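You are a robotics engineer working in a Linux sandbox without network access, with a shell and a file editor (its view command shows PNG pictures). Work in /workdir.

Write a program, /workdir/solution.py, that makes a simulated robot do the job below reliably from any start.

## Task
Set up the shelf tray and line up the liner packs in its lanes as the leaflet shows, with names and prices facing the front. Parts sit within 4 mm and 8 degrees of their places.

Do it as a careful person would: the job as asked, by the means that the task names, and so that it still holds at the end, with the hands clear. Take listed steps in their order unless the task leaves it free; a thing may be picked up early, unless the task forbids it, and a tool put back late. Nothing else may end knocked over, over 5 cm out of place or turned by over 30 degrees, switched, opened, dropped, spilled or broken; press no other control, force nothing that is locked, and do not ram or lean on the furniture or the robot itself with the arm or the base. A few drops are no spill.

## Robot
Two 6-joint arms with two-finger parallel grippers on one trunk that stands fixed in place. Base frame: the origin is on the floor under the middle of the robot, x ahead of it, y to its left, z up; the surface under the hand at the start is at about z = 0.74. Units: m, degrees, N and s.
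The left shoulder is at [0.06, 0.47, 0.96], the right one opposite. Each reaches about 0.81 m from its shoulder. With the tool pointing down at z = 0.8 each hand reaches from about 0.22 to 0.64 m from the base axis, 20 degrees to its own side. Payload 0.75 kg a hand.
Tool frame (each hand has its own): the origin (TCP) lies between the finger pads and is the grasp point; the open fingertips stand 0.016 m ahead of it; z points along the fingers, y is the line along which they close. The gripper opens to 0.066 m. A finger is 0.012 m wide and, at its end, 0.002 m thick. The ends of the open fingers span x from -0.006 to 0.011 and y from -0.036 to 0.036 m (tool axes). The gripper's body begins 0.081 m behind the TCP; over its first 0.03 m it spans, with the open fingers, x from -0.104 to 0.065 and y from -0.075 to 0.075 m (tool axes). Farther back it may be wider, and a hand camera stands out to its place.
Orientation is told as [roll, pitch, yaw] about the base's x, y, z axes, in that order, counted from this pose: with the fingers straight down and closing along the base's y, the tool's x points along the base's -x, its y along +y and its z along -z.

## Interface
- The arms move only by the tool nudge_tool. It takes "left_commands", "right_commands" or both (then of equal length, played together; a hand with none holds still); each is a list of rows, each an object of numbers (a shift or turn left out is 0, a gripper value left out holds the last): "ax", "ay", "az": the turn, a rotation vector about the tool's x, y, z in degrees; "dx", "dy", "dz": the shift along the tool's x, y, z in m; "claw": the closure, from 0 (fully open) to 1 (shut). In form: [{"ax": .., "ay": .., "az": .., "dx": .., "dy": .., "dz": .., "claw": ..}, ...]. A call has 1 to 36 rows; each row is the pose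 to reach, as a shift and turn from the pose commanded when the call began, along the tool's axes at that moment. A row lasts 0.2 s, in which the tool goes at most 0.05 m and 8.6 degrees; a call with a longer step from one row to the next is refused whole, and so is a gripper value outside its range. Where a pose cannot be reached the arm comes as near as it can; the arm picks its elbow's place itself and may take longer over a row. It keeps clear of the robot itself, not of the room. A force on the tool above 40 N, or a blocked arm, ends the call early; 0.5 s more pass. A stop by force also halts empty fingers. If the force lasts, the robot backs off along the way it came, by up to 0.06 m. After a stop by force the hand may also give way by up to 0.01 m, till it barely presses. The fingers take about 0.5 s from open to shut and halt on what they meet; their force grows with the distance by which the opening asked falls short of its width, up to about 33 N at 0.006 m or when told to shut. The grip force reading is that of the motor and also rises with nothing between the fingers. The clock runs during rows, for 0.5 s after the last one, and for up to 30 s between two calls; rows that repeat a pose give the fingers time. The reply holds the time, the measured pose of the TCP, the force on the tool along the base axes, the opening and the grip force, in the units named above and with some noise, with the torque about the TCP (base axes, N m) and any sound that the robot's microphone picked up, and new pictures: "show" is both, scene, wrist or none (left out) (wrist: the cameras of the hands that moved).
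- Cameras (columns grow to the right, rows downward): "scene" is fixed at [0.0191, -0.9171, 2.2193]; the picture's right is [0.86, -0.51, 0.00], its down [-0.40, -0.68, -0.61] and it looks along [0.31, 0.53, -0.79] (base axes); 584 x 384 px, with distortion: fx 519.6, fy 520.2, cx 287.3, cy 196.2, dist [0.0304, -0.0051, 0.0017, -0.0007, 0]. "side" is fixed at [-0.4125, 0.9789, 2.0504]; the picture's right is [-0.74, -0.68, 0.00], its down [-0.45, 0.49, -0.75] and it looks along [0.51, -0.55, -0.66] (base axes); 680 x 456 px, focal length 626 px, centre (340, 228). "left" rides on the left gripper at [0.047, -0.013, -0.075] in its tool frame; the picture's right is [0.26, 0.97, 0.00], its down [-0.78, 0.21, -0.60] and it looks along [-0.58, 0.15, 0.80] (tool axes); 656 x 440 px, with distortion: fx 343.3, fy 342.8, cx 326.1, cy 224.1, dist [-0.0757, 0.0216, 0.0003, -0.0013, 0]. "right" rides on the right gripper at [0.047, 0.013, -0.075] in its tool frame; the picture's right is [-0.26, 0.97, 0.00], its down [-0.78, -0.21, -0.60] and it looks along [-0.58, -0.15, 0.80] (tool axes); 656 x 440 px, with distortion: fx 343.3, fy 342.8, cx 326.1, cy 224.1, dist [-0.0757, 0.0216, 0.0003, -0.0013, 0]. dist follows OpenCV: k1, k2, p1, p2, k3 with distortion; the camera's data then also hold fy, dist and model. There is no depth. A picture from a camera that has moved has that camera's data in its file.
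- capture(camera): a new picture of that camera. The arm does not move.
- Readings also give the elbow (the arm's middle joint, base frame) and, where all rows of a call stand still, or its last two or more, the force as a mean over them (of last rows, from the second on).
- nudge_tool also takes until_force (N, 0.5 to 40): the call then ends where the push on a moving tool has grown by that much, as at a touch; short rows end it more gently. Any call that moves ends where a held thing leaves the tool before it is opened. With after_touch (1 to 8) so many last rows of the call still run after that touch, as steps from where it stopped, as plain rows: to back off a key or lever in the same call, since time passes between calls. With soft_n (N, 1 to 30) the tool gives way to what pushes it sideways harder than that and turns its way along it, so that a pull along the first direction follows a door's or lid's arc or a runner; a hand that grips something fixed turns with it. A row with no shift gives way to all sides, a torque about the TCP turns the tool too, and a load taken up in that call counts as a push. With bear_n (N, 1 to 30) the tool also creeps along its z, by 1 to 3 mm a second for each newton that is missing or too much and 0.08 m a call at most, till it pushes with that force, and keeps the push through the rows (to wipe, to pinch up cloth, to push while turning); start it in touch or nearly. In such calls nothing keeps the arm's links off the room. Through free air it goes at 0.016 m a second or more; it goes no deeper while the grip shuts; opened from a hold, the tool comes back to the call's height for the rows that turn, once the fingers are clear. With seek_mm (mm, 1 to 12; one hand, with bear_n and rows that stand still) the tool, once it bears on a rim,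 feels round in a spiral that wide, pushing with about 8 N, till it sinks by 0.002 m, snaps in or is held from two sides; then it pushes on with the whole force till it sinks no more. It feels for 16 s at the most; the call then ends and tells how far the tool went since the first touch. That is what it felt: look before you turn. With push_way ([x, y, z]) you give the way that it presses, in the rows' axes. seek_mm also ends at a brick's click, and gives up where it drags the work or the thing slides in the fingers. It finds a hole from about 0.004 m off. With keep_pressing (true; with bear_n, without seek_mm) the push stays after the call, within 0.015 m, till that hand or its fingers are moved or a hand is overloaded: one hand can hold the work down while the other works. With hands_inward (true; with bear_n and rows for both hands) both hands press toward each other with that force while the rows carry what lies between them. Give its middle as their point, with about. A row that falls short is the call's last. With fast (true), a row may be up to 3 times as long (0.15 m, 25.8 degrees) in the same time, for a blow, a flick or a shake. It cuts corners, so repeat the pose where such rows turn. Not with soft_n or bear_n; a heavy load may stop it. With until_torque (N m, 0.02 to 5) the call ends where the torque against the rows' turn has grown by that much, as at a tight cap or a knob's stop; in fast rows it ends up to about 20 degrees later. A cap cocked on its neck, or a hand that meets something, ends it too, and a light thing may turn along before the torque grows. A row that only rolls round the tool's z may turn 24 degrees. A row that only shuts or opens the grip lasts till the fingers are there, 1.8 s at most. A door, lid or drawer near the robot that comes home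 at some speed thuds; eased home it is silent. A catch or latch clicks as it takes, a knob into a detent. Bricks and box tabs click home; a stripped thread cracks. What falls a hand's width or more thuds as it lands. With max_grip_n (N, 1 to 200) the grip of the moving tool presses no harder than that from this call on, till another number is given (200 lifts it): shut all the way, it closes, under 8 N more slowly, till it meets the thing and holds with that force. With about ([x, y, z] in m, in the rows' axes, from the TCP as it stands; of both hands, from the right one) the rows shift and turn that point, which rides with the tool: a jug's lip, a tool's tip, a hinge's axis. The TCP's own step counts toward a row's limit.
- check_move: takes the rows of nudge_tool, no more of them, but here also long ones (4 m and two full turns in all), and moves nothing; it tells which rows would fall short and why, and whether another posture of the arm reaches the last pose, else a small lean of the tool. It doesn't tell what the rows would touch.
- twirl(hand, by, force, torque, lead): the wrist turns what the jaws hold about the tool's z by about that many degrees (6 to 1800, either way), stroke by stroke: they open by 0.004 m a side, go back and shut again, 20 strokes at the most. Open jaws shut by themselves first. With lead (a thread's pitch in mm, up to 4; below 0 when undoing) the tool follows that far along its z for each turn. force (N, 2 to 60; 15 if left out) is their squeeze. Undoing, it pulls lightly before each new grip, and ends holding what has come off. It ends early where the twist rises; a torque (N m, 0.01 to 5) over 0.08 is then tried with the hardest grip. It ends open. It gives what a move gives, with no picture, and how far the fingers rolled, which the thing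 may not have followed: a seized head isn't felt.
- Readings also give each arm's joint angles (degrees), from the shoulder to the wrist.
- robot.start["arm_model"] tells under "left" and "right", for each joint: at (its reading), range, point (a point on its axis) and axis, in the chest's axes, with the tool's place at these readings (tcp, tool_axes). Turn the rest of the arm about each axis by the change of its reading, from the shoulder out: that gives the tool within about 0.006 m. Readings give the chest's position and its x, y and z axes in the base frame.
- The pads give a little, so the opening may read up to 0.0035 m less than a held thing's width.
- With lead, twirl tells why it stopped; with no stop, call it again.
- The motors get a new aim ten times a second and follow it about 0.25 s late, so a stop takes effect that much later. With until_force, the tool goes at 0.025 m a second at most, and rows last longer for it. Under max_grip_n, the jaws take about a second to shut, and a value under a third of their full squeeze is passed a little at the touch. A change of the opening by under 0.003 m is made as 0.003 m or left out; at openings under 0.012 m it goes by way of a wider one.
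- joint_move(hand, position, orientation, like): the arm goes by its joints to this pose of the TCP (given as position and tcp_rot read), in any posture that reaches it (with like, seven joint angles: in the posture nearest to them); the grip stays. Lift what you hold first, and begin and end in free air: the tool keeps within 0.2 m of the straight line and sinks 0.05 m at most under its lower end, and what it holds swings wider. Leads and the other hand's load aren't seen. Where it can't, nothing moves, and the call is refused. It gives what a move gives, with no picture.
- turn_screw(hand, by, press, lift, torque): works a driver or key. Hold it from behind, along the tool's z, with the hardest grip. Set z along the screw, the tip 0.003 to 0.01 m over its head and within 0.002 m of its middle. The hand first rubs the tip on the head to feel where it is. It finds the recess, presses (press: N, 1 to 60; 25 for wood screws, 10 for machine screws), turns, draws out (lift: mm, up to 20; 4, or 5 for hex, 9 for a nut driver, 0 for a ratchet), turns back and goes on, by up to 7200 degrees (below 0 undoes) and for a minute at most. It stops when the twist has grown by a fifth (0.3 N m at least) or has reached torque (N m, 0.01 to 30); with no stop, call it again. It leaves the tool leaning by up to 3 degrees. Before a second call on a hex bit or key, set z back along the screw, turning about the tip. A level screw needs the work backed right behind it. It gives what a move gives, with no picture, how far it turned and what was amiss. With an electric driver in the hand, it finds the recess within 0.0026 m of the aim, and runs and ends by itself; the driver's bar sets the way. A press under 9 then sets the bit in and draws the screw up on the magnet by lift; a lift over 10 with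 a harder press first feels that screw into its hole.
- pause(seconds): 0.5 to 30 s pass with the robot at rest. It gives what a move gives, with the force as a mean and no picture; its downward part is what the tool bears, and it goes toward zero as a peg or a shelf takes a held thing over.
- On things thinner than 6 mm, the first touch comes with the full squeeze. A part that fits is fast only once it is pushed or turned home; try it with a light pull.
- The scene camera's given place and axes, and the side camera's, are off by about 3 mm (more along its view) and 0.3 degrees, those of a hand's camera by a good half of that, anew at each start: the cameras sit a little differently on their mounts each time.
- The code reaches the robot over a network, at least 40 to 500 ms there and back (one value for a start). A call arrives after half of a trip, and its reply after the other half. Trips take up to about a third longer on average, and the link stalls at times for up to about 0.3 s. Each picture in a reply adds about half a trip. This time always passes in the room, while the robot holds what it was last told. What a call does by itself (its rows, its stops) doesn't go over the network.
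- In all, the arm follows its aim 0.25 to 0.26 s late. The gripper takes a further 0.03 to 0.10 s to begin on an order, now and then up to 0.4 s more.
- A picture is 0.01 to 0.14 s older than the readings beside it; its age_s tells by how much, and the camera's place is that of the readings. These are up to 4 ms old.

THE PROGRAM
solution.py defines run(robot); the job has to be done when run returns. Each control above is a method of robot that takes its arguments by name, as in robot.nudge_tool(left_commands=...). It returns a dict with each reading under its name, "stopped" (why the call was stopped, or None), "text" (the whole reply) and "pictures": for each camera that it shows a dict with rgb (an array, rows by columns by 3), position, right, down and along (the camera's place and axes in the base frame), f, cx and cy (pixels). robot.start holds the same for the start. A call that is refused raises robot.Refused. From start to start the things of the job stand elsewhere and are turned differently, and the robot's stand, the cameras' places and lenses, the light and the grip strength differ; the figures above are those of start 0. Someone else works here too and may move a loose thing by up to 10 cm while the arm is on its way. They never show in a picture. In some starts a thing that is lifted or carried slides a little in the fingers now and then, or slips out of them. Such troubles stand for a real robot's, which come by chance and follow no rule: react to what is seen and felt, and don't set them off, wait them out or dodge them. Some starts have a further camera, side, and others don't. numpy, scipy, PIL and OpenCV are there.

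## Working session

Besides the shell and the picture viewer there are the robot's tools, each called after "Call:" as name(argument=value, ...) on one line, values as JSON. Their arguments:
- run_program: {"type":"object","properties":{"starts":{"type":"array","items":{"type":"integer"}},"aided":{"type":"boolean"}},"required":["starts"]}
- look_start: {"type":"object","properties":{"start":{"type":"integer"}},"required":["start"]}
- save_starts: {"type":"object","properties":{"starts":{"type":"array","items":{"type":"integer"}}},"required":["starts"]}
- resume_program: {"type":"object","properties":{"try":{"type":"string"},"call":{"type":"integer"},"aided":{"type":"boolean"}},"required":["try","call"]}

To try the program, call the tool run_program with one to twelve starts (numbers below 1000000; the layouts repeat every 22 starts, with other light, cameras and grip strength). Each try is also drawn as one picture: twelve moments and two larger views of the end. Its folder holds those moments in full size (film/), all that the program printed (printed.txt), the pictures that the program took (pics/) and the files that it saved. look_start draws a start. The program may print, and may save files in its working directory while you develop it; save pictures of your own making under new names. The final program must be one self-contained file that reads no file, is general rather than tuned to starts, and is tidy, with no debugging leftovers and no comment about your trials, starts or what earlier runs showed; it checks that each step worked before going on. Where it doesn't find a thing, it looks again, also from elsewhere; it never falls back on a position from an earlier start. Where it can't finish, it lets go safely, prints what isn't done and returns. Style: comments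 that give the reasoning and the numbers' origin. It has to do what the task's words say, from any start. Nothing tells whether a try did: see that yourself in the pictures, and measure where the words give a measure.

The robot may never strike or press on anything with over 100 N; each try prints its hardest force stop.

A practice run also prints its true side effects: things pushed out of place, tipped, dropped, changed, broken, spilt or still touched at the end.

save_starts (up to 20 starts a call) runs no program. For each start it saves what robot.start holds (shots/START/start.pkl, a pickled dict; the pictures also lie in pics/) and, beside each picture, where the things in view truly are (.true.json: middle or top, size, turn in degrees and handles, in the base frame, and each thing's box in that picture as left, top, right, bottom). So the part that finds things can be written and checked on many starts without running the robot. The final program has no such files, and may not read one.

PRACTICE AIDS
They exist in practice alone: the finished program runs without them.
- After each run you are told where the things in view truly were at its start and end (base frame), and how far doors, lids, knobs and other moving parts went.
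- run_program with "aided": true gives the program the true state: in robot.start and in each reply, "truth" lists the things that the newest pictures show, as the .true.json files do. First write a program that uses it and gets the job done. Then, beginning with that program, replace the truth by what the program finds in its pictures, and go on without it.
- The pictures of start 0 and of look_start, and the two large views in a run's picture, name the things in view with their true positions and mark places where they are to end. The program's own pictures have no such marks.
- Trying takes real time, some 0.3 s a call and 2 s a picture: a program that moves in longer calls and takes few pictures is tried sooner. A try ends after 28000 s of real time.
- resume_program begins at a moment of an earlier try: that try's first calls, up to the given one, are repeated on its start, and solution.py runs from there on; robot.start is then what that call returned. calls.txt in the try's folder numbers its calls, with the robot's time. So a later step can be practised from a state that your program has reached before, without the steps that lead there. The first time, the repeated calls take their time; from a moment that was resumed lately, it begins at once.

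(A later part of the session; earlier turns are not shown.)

Call:
run_program(starts=[186,187,188,189,190,191,192,193,194,195,196,197])

```text
start 186: the program ran to its end; ended at 2034 s after 869 calls; force stops 0; side effects: none; picture: runs/063_start186/film.png
truly, at the start (base frame, m): lane divider middle [0.588, -0.11, 0.769], turned -90.0 degrees; lane divider middle [0.588, -0.16, 0.769], turned -90.0 degrees; lane divider middle [0.588, -0.21, 0.769], turned -90.0 degrees; tall back plate middle [0.588, -0.264, 0.783], turned 0.0 degrees; low front fence middle [0.588, -0.32, 0.767], turned 0.0 degrees; plain liner pack middle [0.658, 0.425, 0.778], turned -86.0 degrees; plain liner pack middle [0.658, 0.215, 0.778], turned -86.0 degrees; plain liner pack middle [0.562, 0.307, 0.778], turned -103.0 degrees; plain liner pack middle [0.432, 0.328, 0.778], turned -132.0 degrees; price ticket middle [0.418, -0.26, 0.766], turned -90.0 degrees; rose liner pack middle [0.658, 0.32, 0.778], turned -96.0 degrees; rose liner pack middle [0.553, 0.425, 0.778], turned -92.0 degrees; rose liner pack middle [0.553, 0.215, 0.778], turned -91.0 degrees; rose liner pack middle [0.466, 0.226, 0.778], turned 121.0 degrees; price ticket middle [0.418, -0.15, 0.766], turned -90.0 degrees; shelf tray middle [0.55, 0.05, 0.757], turned -90.0 degrees
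truly, at the end (base frame, m): lane divider middle [0.558, 0.048, 0.775], turned -90.0 degrees; lane divider middle [0.558, -0.04, 0.775], turned -90.0 degrees; lane divider middle [0.56, 0.137, 0.775], turned -90.0 degrees; tall back plate middle [0.688, 0.047, 0.789], turned 90.0 degrees; low front fence middle [0.431, 0.048, 0.773], turned 90.0 degrees; plain liner pack middle [0.529, 0.091, 0.784], turned -90.0 degrees; plain liner pack middle [0.471, 0.093, 0.784], turned -90.0 degrees; plain liner pack middle [0.647, 0.091, 0.784], turned -90.0 degrees; plain liner pack middle [0.589, 0.092, 0.784], turned -90.0 degrees; price ticket middle [0.416, 0.092, 0.772], turned -90.0 degrees; rose liner pack middle [0.471, 0.004, 0.784], turned -90.0 degrees; rose liner pack middle [0.645, 0.004, 0.784], turned -90.0 degrees; rose liner pack middle [0.528, 0.004, 0.784], turned -90.0 degrees; rose liner pack middle [0.587, 0.002, 0.784], turned -90.0 degrees; price ticket middle [0.415, 0.005, 0.772], turned -90.0 degrees; security tag middle [0.248, -0.64, 0.75], turned -110.0 degrees
All parts are in their places.

start 187: the program ran to its end; ended at 2016 s after 866 calls; force stops 0; side effects: none; picture: runs/063_start187/film.png
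truly, at the start (base frame, m): lane divider middle [0.588, -0.21, 0.769], turned -90.0 degrees; lane divider middle [0.588, -0.26, 0.769], turned -90.0 degrees; lane divider middle [0.588, -0.31, 0.769], turned -90.0 degrees; tall back plate middle [0.588, -0.363, 0.783], turned 0.0 degrees; low front fence middle [0.588, -0.42, 0.767], turned 0.0 degrees; plain liner pack middle [0.672, 0.338, 0.778], turned 36.0 degrees; plain liner pack middle [0.658, 0.115, 0.778], turned -86.0 degrees; plain liner pack middle [0.553, 0.22, 0.778], turned -90.0 degrees; plain liner pack middle [0.448, 0.22, 0.778], turned -93.0 degrees; price ticket middle [0.418, -0.36, 0.766], turned -90.0 degrees; rose liner pack middle [0.658, 0.22, 0.778], turned -96.0 degrees; rose liner pack middle [0.553, 0.325, 0.778], turned -92.0 degrees; rose liner pack middle [0.553, 0.115, 0.778], turned -91.0 degrees; rose liner pack middle [0.448, 0.115, 0.778], turned -96.0 degrees; price ticket middle [0.418, -0.25, 0.766], turned -90.0 degrees; shelf tray middle [0.551, -0.05, 0.757], turned -90.0 degrees
truly, at the end (base frame, m): lane divider middle [0.562, 0.037, 0.775], turned -90.0 degrees; lane divider middle [0.562, -0.139, 0.775], turned -90.0 degrees; lane divider middle [0.563, -0.052, 0.775], turned -90.0 degrees; tall back plate middle [0.691, -0.05, 0.789], turned 90.0 degrees; low front fence middle [0.434, -0.052, 0.773], turned -90.0 degrees; plain liner pack middle [0.533, -0.005, 0.784], turned -89.0 degrees; plain liner pack middle [0.475, -0.008, 0.784], turned -90.0 degrees; plain liner pack middle [0.65, -0.007, 0.784], turned -90.0 degrees; plain liner pack middle [0.592, -0.008, 0.784], turned -90.0 degrees; price ticket middle [0.418, -0.007, 0.772], turned -90.0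 degrees; rose liner pack middle [0.649, -0.096, 0.784], turned -90.0 degrees; rose liner pack middle [0.592, -0.096, 0.784], turned -90.0 degrees; rose liner pack middle [0.534, -0.095, 0.784], turned -90.0 degrees; rose liner pack middle [0.474, -0.096, 0.784], turned -90.0 degrees; price ticket middle [0.418, -0.095, 0.772], turned -90.0 degrees; security tag middle [0.248, -0.74, 0.75], turned -110.0 degrees
All parts are in their places.

start 188: the program ran to its end; ended at 1678 s after 733 calls; force stops 0; side effects: none; picture: runs/063_start188/film.png
truly, at the start (base frame, m): lane divider middle [0.588, -0.11, 0.769], turned -90.0 degrees; lane divider middle [0.588, -0.16, 0.769], turned -90.0 degrees; lane divider middle [0.588, -0.21, 0.769], turned -90.0 degrees; tall back plate middle [0.588, -0.264, 0.783], turned 0.0 degrees; low front fence middle [0.588, -0.32, 0.767], turned 0.0 degrees; plain liner pack middle [0.658, 0.425, 0.778], turned -86.0 degrees; plain liner pack middle [0.658, 0.215, 0.778], turned -86.0 degrees; plain liner pack middle [0.553, 0.32, 0.778], turned -90.0 degrees; plain liner pack middle [0.448, 0.32, 0.778], turned -93.0 degrees; price ticket middle [0.418, -0.26, 0.766], turned -90.0 degrees; rose liner pack middle [0.658, 0.32, 0.778], turned -96.0 degrees; rose liner pack middle [0.563, 0.443, 0.778], turned -48.0 degrees; rose liner pack middle [0.553, 0.215, 0.778], turned -91.0 degrees; rose liner pack middle [0.448, 0.215, 0.778], turned -96.0 degrees; price ticket middle [0.418, -0.15, 0.766], turned -90.0 degrees; shelf tray middle [0.55, 0.05, 0.757], turned -90.0 degrees
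truly, at the end (base frame, m): lane divider middle [0.556, 0.137, 0.775], turned -90.0 degrees; lane divider middle [0.557, 0.05, 0.775], turned -90.0 degrees; lane divider middle [0.556, -0.04, 0.775], turned -90.0 degrees; tall back plate middle [0.686, 0.049, 0.789], turned 90.0 degrees; low front fence middle [0.429, 0.049, 0.773], turned 90.0 degrees; plain liner pack middle [0.527, 0.093, 0.784], turned -89.0 degrees; plain liner pack middle [0.468, 0.093, 0.784], turned -89.0 degrees; plain liner pack middle [0.645, 0.092, 0.784], turned -89.0 degrees; plain liner pack middle [0.585, 0.091, 0.784], turned -89.0 degrees; price ticket middle [0.413, 0.094, 0.772], turned -90.0 degrees; rose liner pack middle [0.469, 0.005, 0.784], turned -89.0 degrees; rose liner pack middle [0.527, 0.006, 0.784], turned -90.0 degrees; rose liner pack middle [0.644, 0.004, 0.784], turned -90.0 degrees; rose liner pack middle [0.587, 0.004, 0.784], turned -90.0 degrees; price ticket middle [0.413, 0.006, 0.772], turned -90.0 degrees; security tag middle [0.248, -0.64, 0.75], turned -110.0 degrees
All parts are in their places.

start 189: the program ran to its end; ended at 2005 s after 613 calls; force stops 0; side effects: none; picture: runs/063_start189/film.png
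truly, at the start (base frame, m): lane divider middle [0.588, -0.11, 0.769], turned -90.0 degrees; lane divider middle [0.588, -0.16, 0.769], turned -90.0 degrees; lane divider middle [0.588, -0.21, 0.769], turned -90.0 degrees; tall back plate middle [0.588, -0.264, 0.783], turned 0.0 degrees; low front fence middle [0.588, -0.32, 0.767], turned 0.0 degrees; plain liner pack middle [0.658, 0.425, 0.778], turned -86.0 degrees; plain liner pack middle [0.643, 0.215, 0.778], turned 58.0 degrees; plain liner pack middle [0.553, 0.32, 0.778], turned -90.0 degrees; plain liner pack middle [0.448, 0.32, 0.778], turned -93.0 degrees; price ticket middle [0.418, -0.26, 0.766], turned -90.0 degrees; rose liner pack middle [0.658, 0.32, 0.778], turned -96.0 degrees; rose liner pack middle [0.549, 0.443, 0.778], turned 172.0 degrees; rose liner pack middle [0.553, 0.215, 0.778], turned -91.0 degrees; rose liner pack middle [0.448, 0.215, 0.778], turned -96.0 degrees; price ticket middle [0.418, -0.15, 0.766], turned -90.0 degrees; security tag middle [0.248, -0.64, 0.75], turned -110.0 degrees
truly, at the end (base frame, m): lane divider middle [0.588, -0.11, 0.769], turned -90.0 degrees; lane divider middle [0.588, -0.16, 0.769], turned -90.0 degrees; lane divider middle [0.588, -0.21, 0.769], turned -90.0 degrees; tall back plate middle [0.311, 0.061, 0.795], turned 90.0 degrees; low front fence middle [0.588, -0.32, 0.767], turned 0.0 degrees; plain liner pack middle [0.658, 0.425, 0.778], turned -86.0 degrees; plain liner pack middle [0.643, 0.215, 0.778], turned 58.0 degrees; plain liner pack middle [0.553, 0.32, 0.778], turned -90.0 degrees; plain liner pack middle [0.448, 0.32, 0.778], turned -93.0 degrees; price ticket middle [0.418, -0.26, 0.766], turned -90.0 degrees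; rose liner pack middle [0.658, 0.32, 0.778], turned -96.0 degrees; rose liner pack middle [0.549, 0.443, 0.778], turned 172.0 degrees; rose liner pack middle [0.553, 0.215, 0.778], turned -91.0 degrees; rose liner pack middle [0.448, 0.215, 0.778], turned -96.0 degrees; price ticket middle [0.418, -0.15, 0.766], turned -90.0 degrees; security tag middle [0.248, -0.64, 0.75], turned -110.0 degrees
Not finished: no back plate is to be seen.
Not in place: back plate, divider, divider, divider, plain pack, plain pack, plain pack, plain pack, rose pack, rose pack, rose pack, rose pack, fence, plain ticket, rose ticket.

start 190: the program ran to its end; ended at 2055 s after 781 calls; force stops 0; side effects: none; picture: runs/063_start190/film.png
truly, at the start (base frame, m): lane divider middle [0.588, -0.11, 0.769], turned -90.0 degrees; lane divider middle [0.588, -0.16, 0.769], turned -90.0 degrees; lane divider middle [0.588, -0.21, 0.769], turned -90.0 degrees; tall back plate middle [0.588, -0.263, 0.783], turned 0.0 degrees; low front fence middle [0.588, -0.32, 0.767], turned 0.0 degrees; plain liner pack middle [0.658, 0.425, 0.778], turned -86.0 degrees; plain liner pack middle [0.658, 0.215, 0.778], turned -86.0 degrees; plain liner pack middle [0.553, 0.32, 0.778], turned -90.0 degrees; plain liner pack middle [0.448, 0.32, 0.778], turned -93.0 degrees; price ticket middle [0.418, -0.26, 0.766], turned -90.0 degrees; rose liner pack middle [0.639, 0.338, 0.778], turned -173.0 degrees; rose liner pack middle [0.553, 0.425, 0.778], turned -92.0 degrees; rose liner pack middle [0.543, 0.198, 0.778], turned 169.0 degrees; rose liner pack middle [0.448, 0.215, 0.778], turned -96.0 degrees; price ticket middle [0.418, -0.15, 0.766], turned -90.0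 degrees; shelf tray middle [0.55, 0.05, 0.757], turned -90.0 degrees
truly, at the end (base frame, m): lane divider middle [0.558, 0.137, 0.775], turned -90.0 degrees; lane divider middle [0.559, 0.05, 0.775], turned -90.0 degrees; lane divider middle [0.558, -0.038, 0.775], turned -90.0 degrees; tall back plate middle [0.688, 0.05, 0.789], turned 90.0 degrees; low front fence middle [0.431, 0.049, 0.773], turned 90.0 degrees; plain liner pack middle [0.528, 0.093, 0.784], turned -89.0 degrees; plain liner pack middle [0.47, 0.093, 0.784], turned -89.0 degrees; plain liner pack middle [0.648, 0.093, 0.784], turned -91.0 degrees; plain liner pack middle [0.587, 0.094, 0.784], turned -89.0 degrees; price ticket middle [0.414, 0.093, 0.772], turned -90.0 degrees; rose liner pack middle [0.471, 0.006, 0.784], turned -90.0 degrees; rose liner pack middle [0.646, 0.005, 0.784], turned -90.0 degrees; rose liner pack middle [0.529, 0.004, 0.784], turned -89.0 degrees; rose liner pack middle [0.587, 0.005, 0.784], turned -89.0 degrees; price ticket middle [0.415, 0.005, 0.772], turned -90.0 degrees; security tag middle [0.248, -0.64, 0.75], turned -110.0 degrees
All parts are in their places.

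start 191: the program ran to its end; ended at 1976 s after 844 calls; force stops 0; side effects: none; picture: runs/063_start191/film.png
truly, at the start (base frame, m): lane divider middle [0.588, -0.11, 0.769], turned -90.0 degrees; lane divider middle [0.588, -0.16, 0.769], turned -90.0 degrees; lane divider middle [0.588, -0.21, 0.769], turned -90.0 degrees; tall back plate middle [0.588, -0.264, 0.783], turned 0.0 degrees; low front fence middle [0.588, -0.32, 0.767], turned 0.0 degrees; plain liner pack middle [0.658, 0.425, 0.778], turned -86.0 degrees; plain liner pack middle [0.658, 0.215, 0.778], turned -86.0 degrees; plain liner pack middle [0.553, 0.32, 0.778], turned -90.0 degrees; plain liner pack middle [0.448, 0.32, 0.778], turned -93.0 degrees; price ticket middle [0.418, -0.26, 0.766], turned -90.0 degrees; rose liner pack middle [0.658, 0.32, 0.778], turned -96.0 degrees; rose liner pack middle [0.553, 0.425, 0.778], turned -92.0 degrees; rose liner pack middle [0.572, 0.224, 0.778], turned 176.0 degrees; rose liner pack middle [0.448, 0.215, 0.778], turned -96.0 degrees; price ticket middle [0.418, -0.15, 0.766], turned -90.0 degrees; shelf tray middle [0.55, 0.05, 0.757], turned -90.0 degrees
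truly, at the end (base frame, m): lane divider middle [0.556, 0.053, 0.775], turned -90.0 degrees; lane divider middle [0.557, -0.036, 0.775], turned -90.0 degrees; lane divider middle [0.557, 0.142, 0.775], turned -90.0 degrees; tall back plate middle [0.688, 0.051, 0.789], turned 90.0 degrees; low front fence middle [0.429, 0.053, 0.773], turned 90.0 degrees; plain liner pack middle [0.644, 0.098, 0.784], turned -90.0 degrees; plain liner pack middle [0.468, 0.098, 0.784], turned -90.0 degrees; plain liner pack middle [0.527, 0.097, 0.784], turned -89.0 degrees; plain liner pack middle [0.588, 0.096, 0.784], turned -90.0 degrees; price ticket middle [0.413, 0.097, 0.772], turned -90.0 degrees; rose liner pack middle [0.469, 0.01, 0.784], turned -90.0 degrees; rose liner pack middle [0.527, 0.009, 0.784], turned -90.0 degrees; rose liner pack middle [0.645, 0.006, 0.784], turned -90.0 degrees; rose liner pack middle [0.586, 0.009, 0.784], turned -90.0 degrees; price ticket middle [0.413, 0.009, 0.772], turned -90.0 degrees; security tag middle [0.248, -0.64, 0.75], turned -110.0 degrees
All parts are in their places.

start 192: the program ran to its end; ended at 2032 s after 838 calls; force stops 0; side effects: none; picture: runs/063_start192/film.png
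truly, at the start (base frame, m): lane divider middle [0.588, -0.11, 0.769], turned -90.0 degrees; lane divider middle [0.588, -0.16, 0.769], turned -90.0 degrees; lane divider middle [0.588, -0.21, 0.769], turned -90.0 degrees; tall back plate middle [0.588, -0.264, 0.783], turned 0.0 degrees; low front fence middle [0.588, -0.32, 0.767], turned 0.0 degrees; plain liner pack middle [0.658, 0.425, 0.778], turned -86.0 degrees; plain liner pack middle [0.658, 0.215, 0.778], turned -86.0 degrees; plain liner pack middle [0.535, 0.329, 0.778], turned 11.0 degrees; plain liner pack middle [0.448, 0.32, 0.778], turned -93.0 degrees; price ticket middle [0.418, -0.26, 0.766], turned -90.0 degrees; rose liner pack middle [0.658, 0.32, 0.778], turned -96.0 degrees; rose liner pack middle [0.553, 0.425, 0.778], turned -92.0 degrees; rose liner pack middle [0.551, 0.241, 0.778], turned -7.0 degrees; rose liner pack middle [0.447, 0.226, 0.778], turned -104.0 degrees; price ticket middle [0.418, -0.15, 0.766], turned -90.0 degrees; shelf tray middle [0.55, 0.05, 0.757], turned -90.0 degrees
truly, at the end (base frame, m): lane divider middle [0.557, 0.138, 0.775], turned 90.0 degrees; lane divider middle [0.557, 0.05, 0.775], turned -90.0 degrees; lane divider middle [0.557, -0.04, 0.775], turned -90.0 degrees; tall back plate middle [0.685, 0.049, 0.789], turned 90.0 degrees; low front fence middle [0.43, 0.049, 0.773], turned 90.0 degrees; plain liner pack middle [0.527, 0.093, 0.784], turned -89.0 degrees; plain liner pack middle [0.469, 0.094, 0.784], turned -89.0 degrees; plain liner pack middle [0.589, 0.093, 0.784], turned -90.0 degrees; plain liner pack middle [0.645, 0.093, 0.784], turned -89.0 degrees; price ticket middle [0.415, 0.093, 0.772], turned -90.0 degrees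; rose liner pack middle [0.471, 0.004, 0.784], turned -89.0 degrees; rose liner pack middle [0.647, 0.004, 0.784], turned -90.0 degrees; rose liner pack middle [0.529, 0.006, 0.784], turned -90.0 degrees; rose liner pack middle [0.588, 0.004, 0.784], turned -90.0 degrees; price ticket middle [0.414, 0.006, 0.772], turned -90.0 degrees; security tag middle [0.248, -0.64, 0.75], turned -110.0 degrees
All parts are in their places.

start 193: the program ran to its end; ended at 2152 s after 837 calls; force stops 0; side effects: none; picture: runs/063_start193/film.png
truly, at the start (base frame, m): lane divider middle [0.588, -0.11, 0.769], turned -90.0 degrees; lane divider middle [0.588, -0.16, 0.769], turned -90.0 degrees; lane divider middle [0.588, -0.21, 0.769], turned -90.0 degrees; tall back plate middle [0.588, -0.264, 0.783], turned 0.0 degrees; low front fence middle [0.588, -0.32, 0.767], turned 0.0 degrees; plain liner pack middle [0.641, 0.413, 0.778], turned 152.0 degrees; plain liner pack middle [0.658, 0.215, 0.778], turned -86.0 degrees; plain liner pack middle [0.553, 0.32, 0.778], turned -90.0 degrees; plain liner pack middle [0.448, 0.32, 0.778], turned -93.0 degrees; price ticket middle [0.418, -0.26, 0.766], turned -90.0 degrees; rose liner pack middle [0.658, 0.32, 0.778], turned -96.0 degrees; rose liner pack middle [0.553, 0.425, 0.778], turned -92.0 degrees; rose liner pack middle [0.567, 0.221, 0.778], turned -20.0 degrees; rose liner pack middle [0.448, 0.215, 0.778], turned -96.0 degrees; price ticket middle [0.418, -0.15, 0.766], turned -90.0 degrees; shelf tray middle [0.55, 0.05, 0.757], turned -90.0 degrees
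truly, at the end (base frame, m): lane divider middle [0.558, 0.049, 0.775], turned -90.0 degrees; lane divider middle [0.557, -0.038, 0.775], turned -90.0 degrees; lane divider middle [0.558, 0.137, 0.775], turned -90.0 degrees; tall back plate middle [0.687, 0.049, 0.789], turned 90.0 degrees; low front fence middle [0.43, 0.049, 0.773], turned 90.0 degrees; plain liner pack middle [0.529, 0.092, 0.784], turned -89.0 degrees; plain liner pack middle [0.47, 0.094, 0.784], turned -89.0 degrees; plain liner pack middle [0.647, 0.093, 0.784], turned -90.0 degrees; plain liner pack middle [0.586, 0.094, 0.784], turned -89.0 degrees; price ticket middle [0.414, 0.094, 0.772], turned -90.0 degrees; rose liner pack middle [0.47, 0.005, 0.784], turned -90.0 degrees; rose liner pack middle [0.586, 0.004, 0.784], turned -90.0 degrees; rose liner pack middle [0.528, 0.004, 0.784], turned -90.0 degrees; rose liner pack middle [0.647, 0.004, 0.784], turned -90.0 degrees; price ticket middle [0.414, 0.005, 0.772], turned -90.0 degrees; security tag middle [0.248, -0.64, 0.75], turned -110.0 degrees
All parts are in their places.

start 194: the program ran to its end; ended at 1990 s after 893 calls; force stops 0; side effects: none; picture: runs/063_start194/film.png
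truly, at the start (base frame, m): lane divider middle [0.588, -0.16, 0.769], turned -90.0 degrees; lane divider middle [0.588, -0.21, 0.769], turned -90.0 degrees; lane divider middle [0.588, -0.26, 0.769], turned -90.0 degrees; tall back plate middle [0.588, -0.314, 0.783], turned 0.0 degrees; low front fence middle [0.588, -0.37, 0.767], turned 0.0 degrees; plain liner pack middle [0.652, 0.363, 0.778], turned -37.0 degrees; plain liner pack middle [0.658, 0.165, 0.778], turned -86.0 degrees; plain liner pack middle [0.553, 0.27, 0.778], turned -90.0 degrees; plain liner pack middle [0.448, 0.27, 0.778], turned -93.0 degrees; price ticket middle [0.418, -0.31, 0.766], turned -90.0 degrees; rose liner pack middle [0.674, 0.259, 0.778], turned 168.0 degrees; rose liner pack middle [0.553, 0.375, 0.778], turned -92.0 degrees; rose liner pack middle [0.553, 0.165, 0.778], turned -91.0 degrees; rose liner pack middle [0.448, 0.165, 0.778], turned -96.0 degrees; price ticket middle [0.418, -0.2, 0.766], turned -90.0 degrees; shelf tray middle [0.55, 0.0, 0.757], turned -90.0 degrees
truly, at the end (base frame, m): lane divider middle [0.56, 0.089, 0.775], turned -90.0 degrees; lane divider middle [0.56, 0.002, 0.775], turned -90.0 degrees; lane divider middle [0.559, -0.087, 0.775], turned -90.0 degrees; tall back plate middle [0.689, 0.001, 0.789], turned 90.0 degrees; low front fence middle [0.432, 0.0, 0.773], turned 90.0 degrees; plain liner pack middle [0.53, 0.044, 0.784], turned -89.0 degrees; plain liner pack middle [0.471, 0.045, 0.784], turned -89.0 degrees; plain liner pack middle [0.647, 0.045, 0.784], turned -89.0 degrees; plain liner pack middle [0.588, 0.046, 0.784], turned -89.0 degrees; price ticket middle [0.416, 0.046, 0.772], turned -90.0 degrees; rose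 liner pack middle [0.473, -0.044, 0.784], turned -89.0 degrees; rose liner pack middle [0.649, -0.042, 0.784], turned -90.0 degrees; rose liner pack middle [0.53, -0.043, 0.784], turned -90.0 degrees; rose liner pack middle [0.588, -0.043, 0.784], turned -89.0 degrees; price ticket middle [0.416, -0.043, 0.772], turned -90.0 degrees; security tag middle [0.248, -0.69, 0.75], turned -110.0 degrees
All parts are in their places.

start 195: the program ran to its end; ended at 1932 s after 804 calls; force stops 0; side effects: none; picture: runs/063_start195/film.png
truly, at the start (base frame, m): lane divider middle [0.588, -0.16, 0.769], turned -90.0 degrees; lane divider middle [0.588, -0.21, 0.769], turned -90.0 degrees; lane divider middle [0.588, -0.26, 0.769], turned -90.0 degrees; tall back plate middle [0.588, -0.314, 0.783], turned 0.0 degrees; low front fence middle [0.588, -0.37, 0.767], turned 0.0 degrees; plain liner pack middle [0.658, 0.375, 0.778], turned -86.0 degrees; plain liner pack middle [0.658, 0.165, 0.778], turned -86.0 degrees; plain liner pack middle [0.539, 0.26, 0.778], turned -140.0 degrees; plain liner pack middle [0.448, 0.27, 0.778], turned -93.0 degrees; price ticket middle [0.418, -0.31, 0.766], turned -90.0 degrees; rose liner pack middle [0.658, 0.27, 0.778], turned -96.0 degrees; rose liner pack middle [0.548, 0.392, 0.778], turned -64.0 degrees; rose liner pack middle [0.553, 0.165, 0.778], turned -91.0 degrees; rose liner pack middle [0.448, 0.165, 0.778], turned -96.0 degrees; price ticket middle [0.418, -0.2, 0.766], turned -90.0 degrees; shelf tray middle [0.55, 0.0, 0.757], turned -90.0 degrees
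truly, at the end (base frame, m): lane divider middle [0.559, 0.089, 0.775], turned -90.0 degrees; lane divider middle [0.558, 0.0, 0.775], turned -90.0 degrees; lane divider middle [0.558, -0.088, 0.775], turned -90.0 degrees; tall back plate middle [0.688, -0.001, 0.789], turned 90.0 degrees; low front fence middle [0.431, 0.0, 0.773], turned 90.0 degrees; plain liner pack middle [0.529, 0.043, 0.784], turned -90.0 degrees; plain liner pack middle [0.47, 0.045, 0.784], turned -90.0 degrees; plain liner pack middle [0.587, 0.043, 0.784], turned -90.0 degrees; plain liner pack middle [0.647, 0.043, 0.784], turned -90.0 degrees; price ticket middle [0.415, 0.045, 0.772], turned -90.0 degrees; rose liner pack middle [0.47, -0.044, 0.784], turned -90.0 degrees; rose liner pack middle [0.587, -0.045, 0.784], turned -90.0 degrees; rose liner pack middle [0.528, -0.045, 0.784], turned -90.0 degrees; rose liner pack middle [0.646, -0.044, 0.784], turned -90.0 degrees; price ticket middle [0.415, -0.043, 0.772], turned -90.0 degrees; security tag middle [0.248, -0.69, 0.75], turned -110.0 degrees
All parts are in their places.

start 196: the program ran to its end; ended at 2063 s after 787 calls; force stops 0; side effects: none; picture: runs/063_start196/film.png
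truly, at the start (base frame, m): lane divider middle [0.588, -0.11, 0.769], turned -90.0 degrees; lane divider middle [0.588, -0.16, 0.769], turned -90.0 degrees; lane divider middle [0.588, -0.21, 0.769], turned -90.0 degrees; tall back plate middle [0.588, -0.264, 0.783], turned 0.0 degrees; low front fence middle [0.588, -0.32, 0.767], turned 0.0 degrees; plain liner pack middle [0.658, 0.425, 0.778], turned -86.0 degrees; plain liner pack middle [0.658, 0.215, 0.778], turned -86.0 degrees; plain liner pack middle [0.553, 0.32, 0.778], turned -90.0 degrees; plain liner pack middle [0.448, 0.32, 0.778], turned -93.0 degrees; price ticket middle [0.418, -0.26, 0.766], turned -90.0 degrees; rose liner pack middle [0.658, 0.32, 0.778], turned -96.0 degrees; rose liner pack middle [0.553, 0.425, 0.778], turned -92.0 degrees; rose liner pack middle [0.553, 0.215, 0.778], turned -91.0 degrees; rose liner pack middle [0.448, 0.215, 0.778], turned -96.0 degrees; price ticket middle [0.418, -0.15, 0.766], turned -90.0 degrees; shelf tray middle [0.55, 0.05, 0.757], turned -90.0 degrees
truly, at the end (base frame, m): lane divider middle [0.556, 0.14, 0.775], turned 90.0 degrees; lane divider middle [0.558, 0.052, 0.775], turned -90.0 degrees; lane divider middle [0.558, -0.036, 0.775], turned -90.0 degrees; tall back plate middle [0.687, 0.052, 0.789], turned 90.0 degrees; low front fence middle [0.43, 0.051, 0.773], turned 90.0 degrees; plain liner pack middle [0.527, 0.095, 0.784], turned -89.0 degrees; plain liner pack middle [0.468, 0.095, 0.784], turned -89.0 degrees; plain liner pack middle [0.646, 0.096, 0.784], turned -89.0 degrees; plain liner pack middle [0.586, 0.094, 0.784], turned -89.0 degrees; price ticket middle [0.414, 0.094, 0.772], turned -90.0 degrees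; rose liner pack middle [0.47, 0.007, 0.784], turned -89.0 degrees; rose liner pack middle [0.53, 0.006, 0.784], turned -89.0 degrees; rose liner pack middle [0.646, 0.009, 0.784], turned -89.0 degrees; rose liner pack middle [0.588, 0.007, 0.784], turned -89.0 degrees; price ticket middle [0.415, 0.007, 0.772], turned -90.0 degrees; security tag middle [0.248, -0.64, 0.75], turned -110.0 degrees
All parts are in their places.

start 197: the program ran to its end; ended at 3435 s after 1378 calls; force stops 0; side effects: none; picture: runs/063_start197/film.png
truly, at the start (base frame, m): lane divider middle [0.588, -0.11, 0.769], turned -90.0 degrees; lane divider middle [0.588, -0.16, 0.769], turned -90.0 degrees; lane divider middle [0.588, -0.21, 0.769], turned -90.0 degrees; tall back plate middle [0.588, -0.264, 0.783], turned 0.0 degrees; low front fence middle [0.588, -0.32, 0.767], turned 0.0 degrees; plain liner pack middle [0.658, 0.425, 0.778], turned -86.0 degrees; plain liner pack middle [0.658, 0.215, 0.778], turned -86.0 degrees; plain liner pack middle [0.553, 0.32, 0.778], turned -90.0 degrees; plain liner pack middle [0.448, 0.32, 0.778], turned -93.0 degrees; price ticket middle [0.418, -0.26, 0.766], turned -90.0 degrees; rose liner pack middle [0.658, 0.32, 0.778], turned -96.0 degrees; rose liner pack middle [0.553, 0.425, 0.778], turned -92.0 degrees; rose liner pack middle [0.553, 0.215, 0.778], turned -91.0 degrees; rose liner pack middle [0.448, 0.215, 0.778], turned -96.0 degrees; price ticket middle [0.418, -0.15, 0.766], turned -90.0 degrees; security tag middle [0.248, -0.64, 0.75], turned -110.0 degrees
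truly, at the end (base frame, m): lane divider middle [0.557, 0.053, 0.775], turned -89.0 degrees; lane divider middle [0.559, -0.035, 0.775], turned -89.0 degrees; lane divider middle [0.555, 0.141, 0.775], turned -89.0 degrees; tall back plate middle [0.686, 0.057, 0.789], turned 91.0 degrees; low front fence middle [0.429, 0.049, 0.773], turned 91.0 degrees; plain liner pack middle [0.527, 0.097, 0.784], turned -88.0 degrees; plain liner pack middle [0.466, 0.093, 0.784], turned -88.0 degrees; plain liner pack middle [0.585, 0.097, 0.784], turned -89.0 degrees; plain liner pack middle [0.645, 0.098, 0.784], turned -88.0 degrees; price ticket middle [0.412, 0.093, 0.772], turned -89.0 degrees; rose liner pack middle [0.469, 0.006, 0.784], turned -88.0 degrees; rose liner pack middle [0.585, 0.009, 0.784], turned -89.0 degrees; rose liner pack middle [0.647, 0.011, 0.784], turned -88.0 degrees; rose liner pack middle [0.529, 0.008, 0.784], turned -87.0 degrees; price ticket middle [0.414, 0.006, 0.772], turned -89.0 degrees; security tag middle [0.248, -0.64, 0.75], turned -110.0 degrees
All parts are in their places.
```

View /workdir/runs/063_start189/film.png

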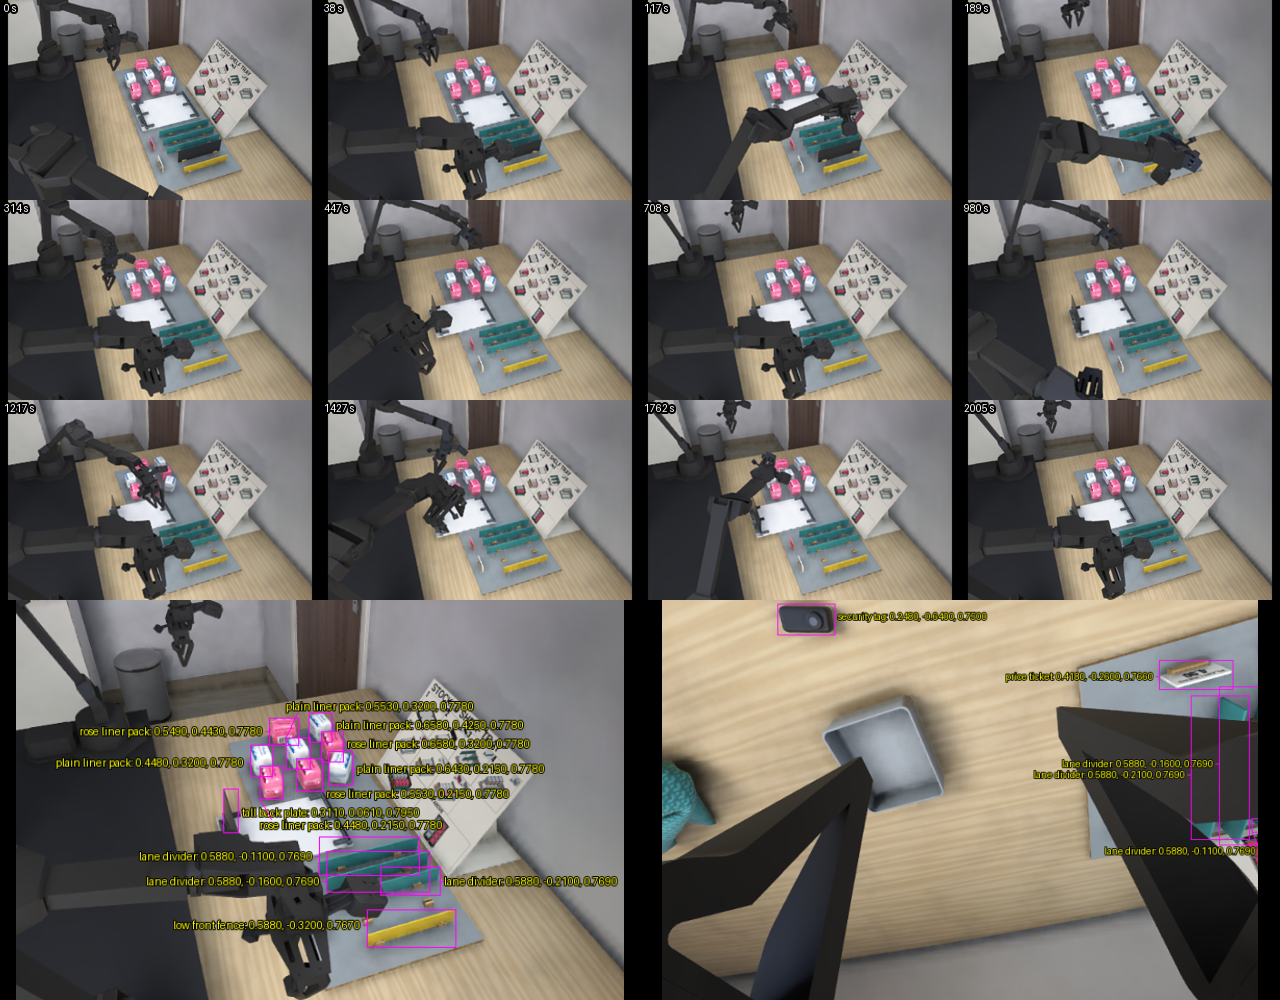

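View /workdir/runs/063_start197/film.png

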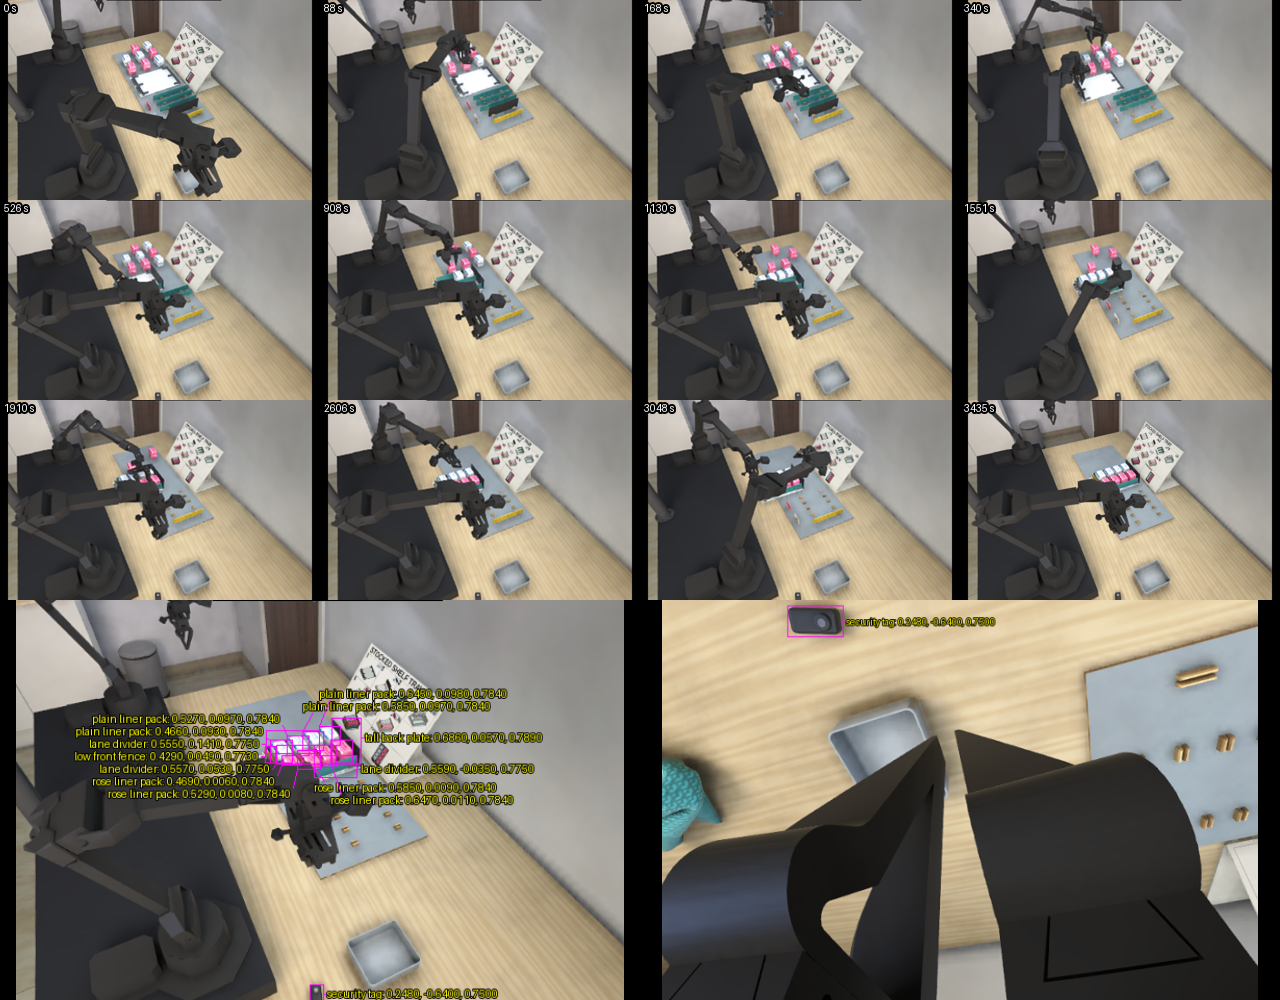

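```bash
cd /workdir && ls src && wc -l src/* && cat mk.sh && ls runs/063_start189/pics | wc -l && ls *.py *.sh
```

```text
a_geo.py
b_shape.py
c_models.py
d_fit.py
e_find.py
f_arm.py
g_job.py
    77 src/a_geo.py
   125 src/b_shape.py
   172 src/c_models.py
   284 src/d_fit.py
   201 src/e_find.py
   284 src/f_arm.py
   971 src/g_job.py
  2114 total
#!/bin/bash
# mk.sh 'python text defining run'
cd /workdir; cat src/[a-z]_*.py dev/harness.py > solution.py; echo "$1" >> solution.py; python3 -c "import ast;ast.parse(open('solution.py').read())"
456
crop.py
lst.py
lst2.py
mk.sh
mont.py
solution.py
```

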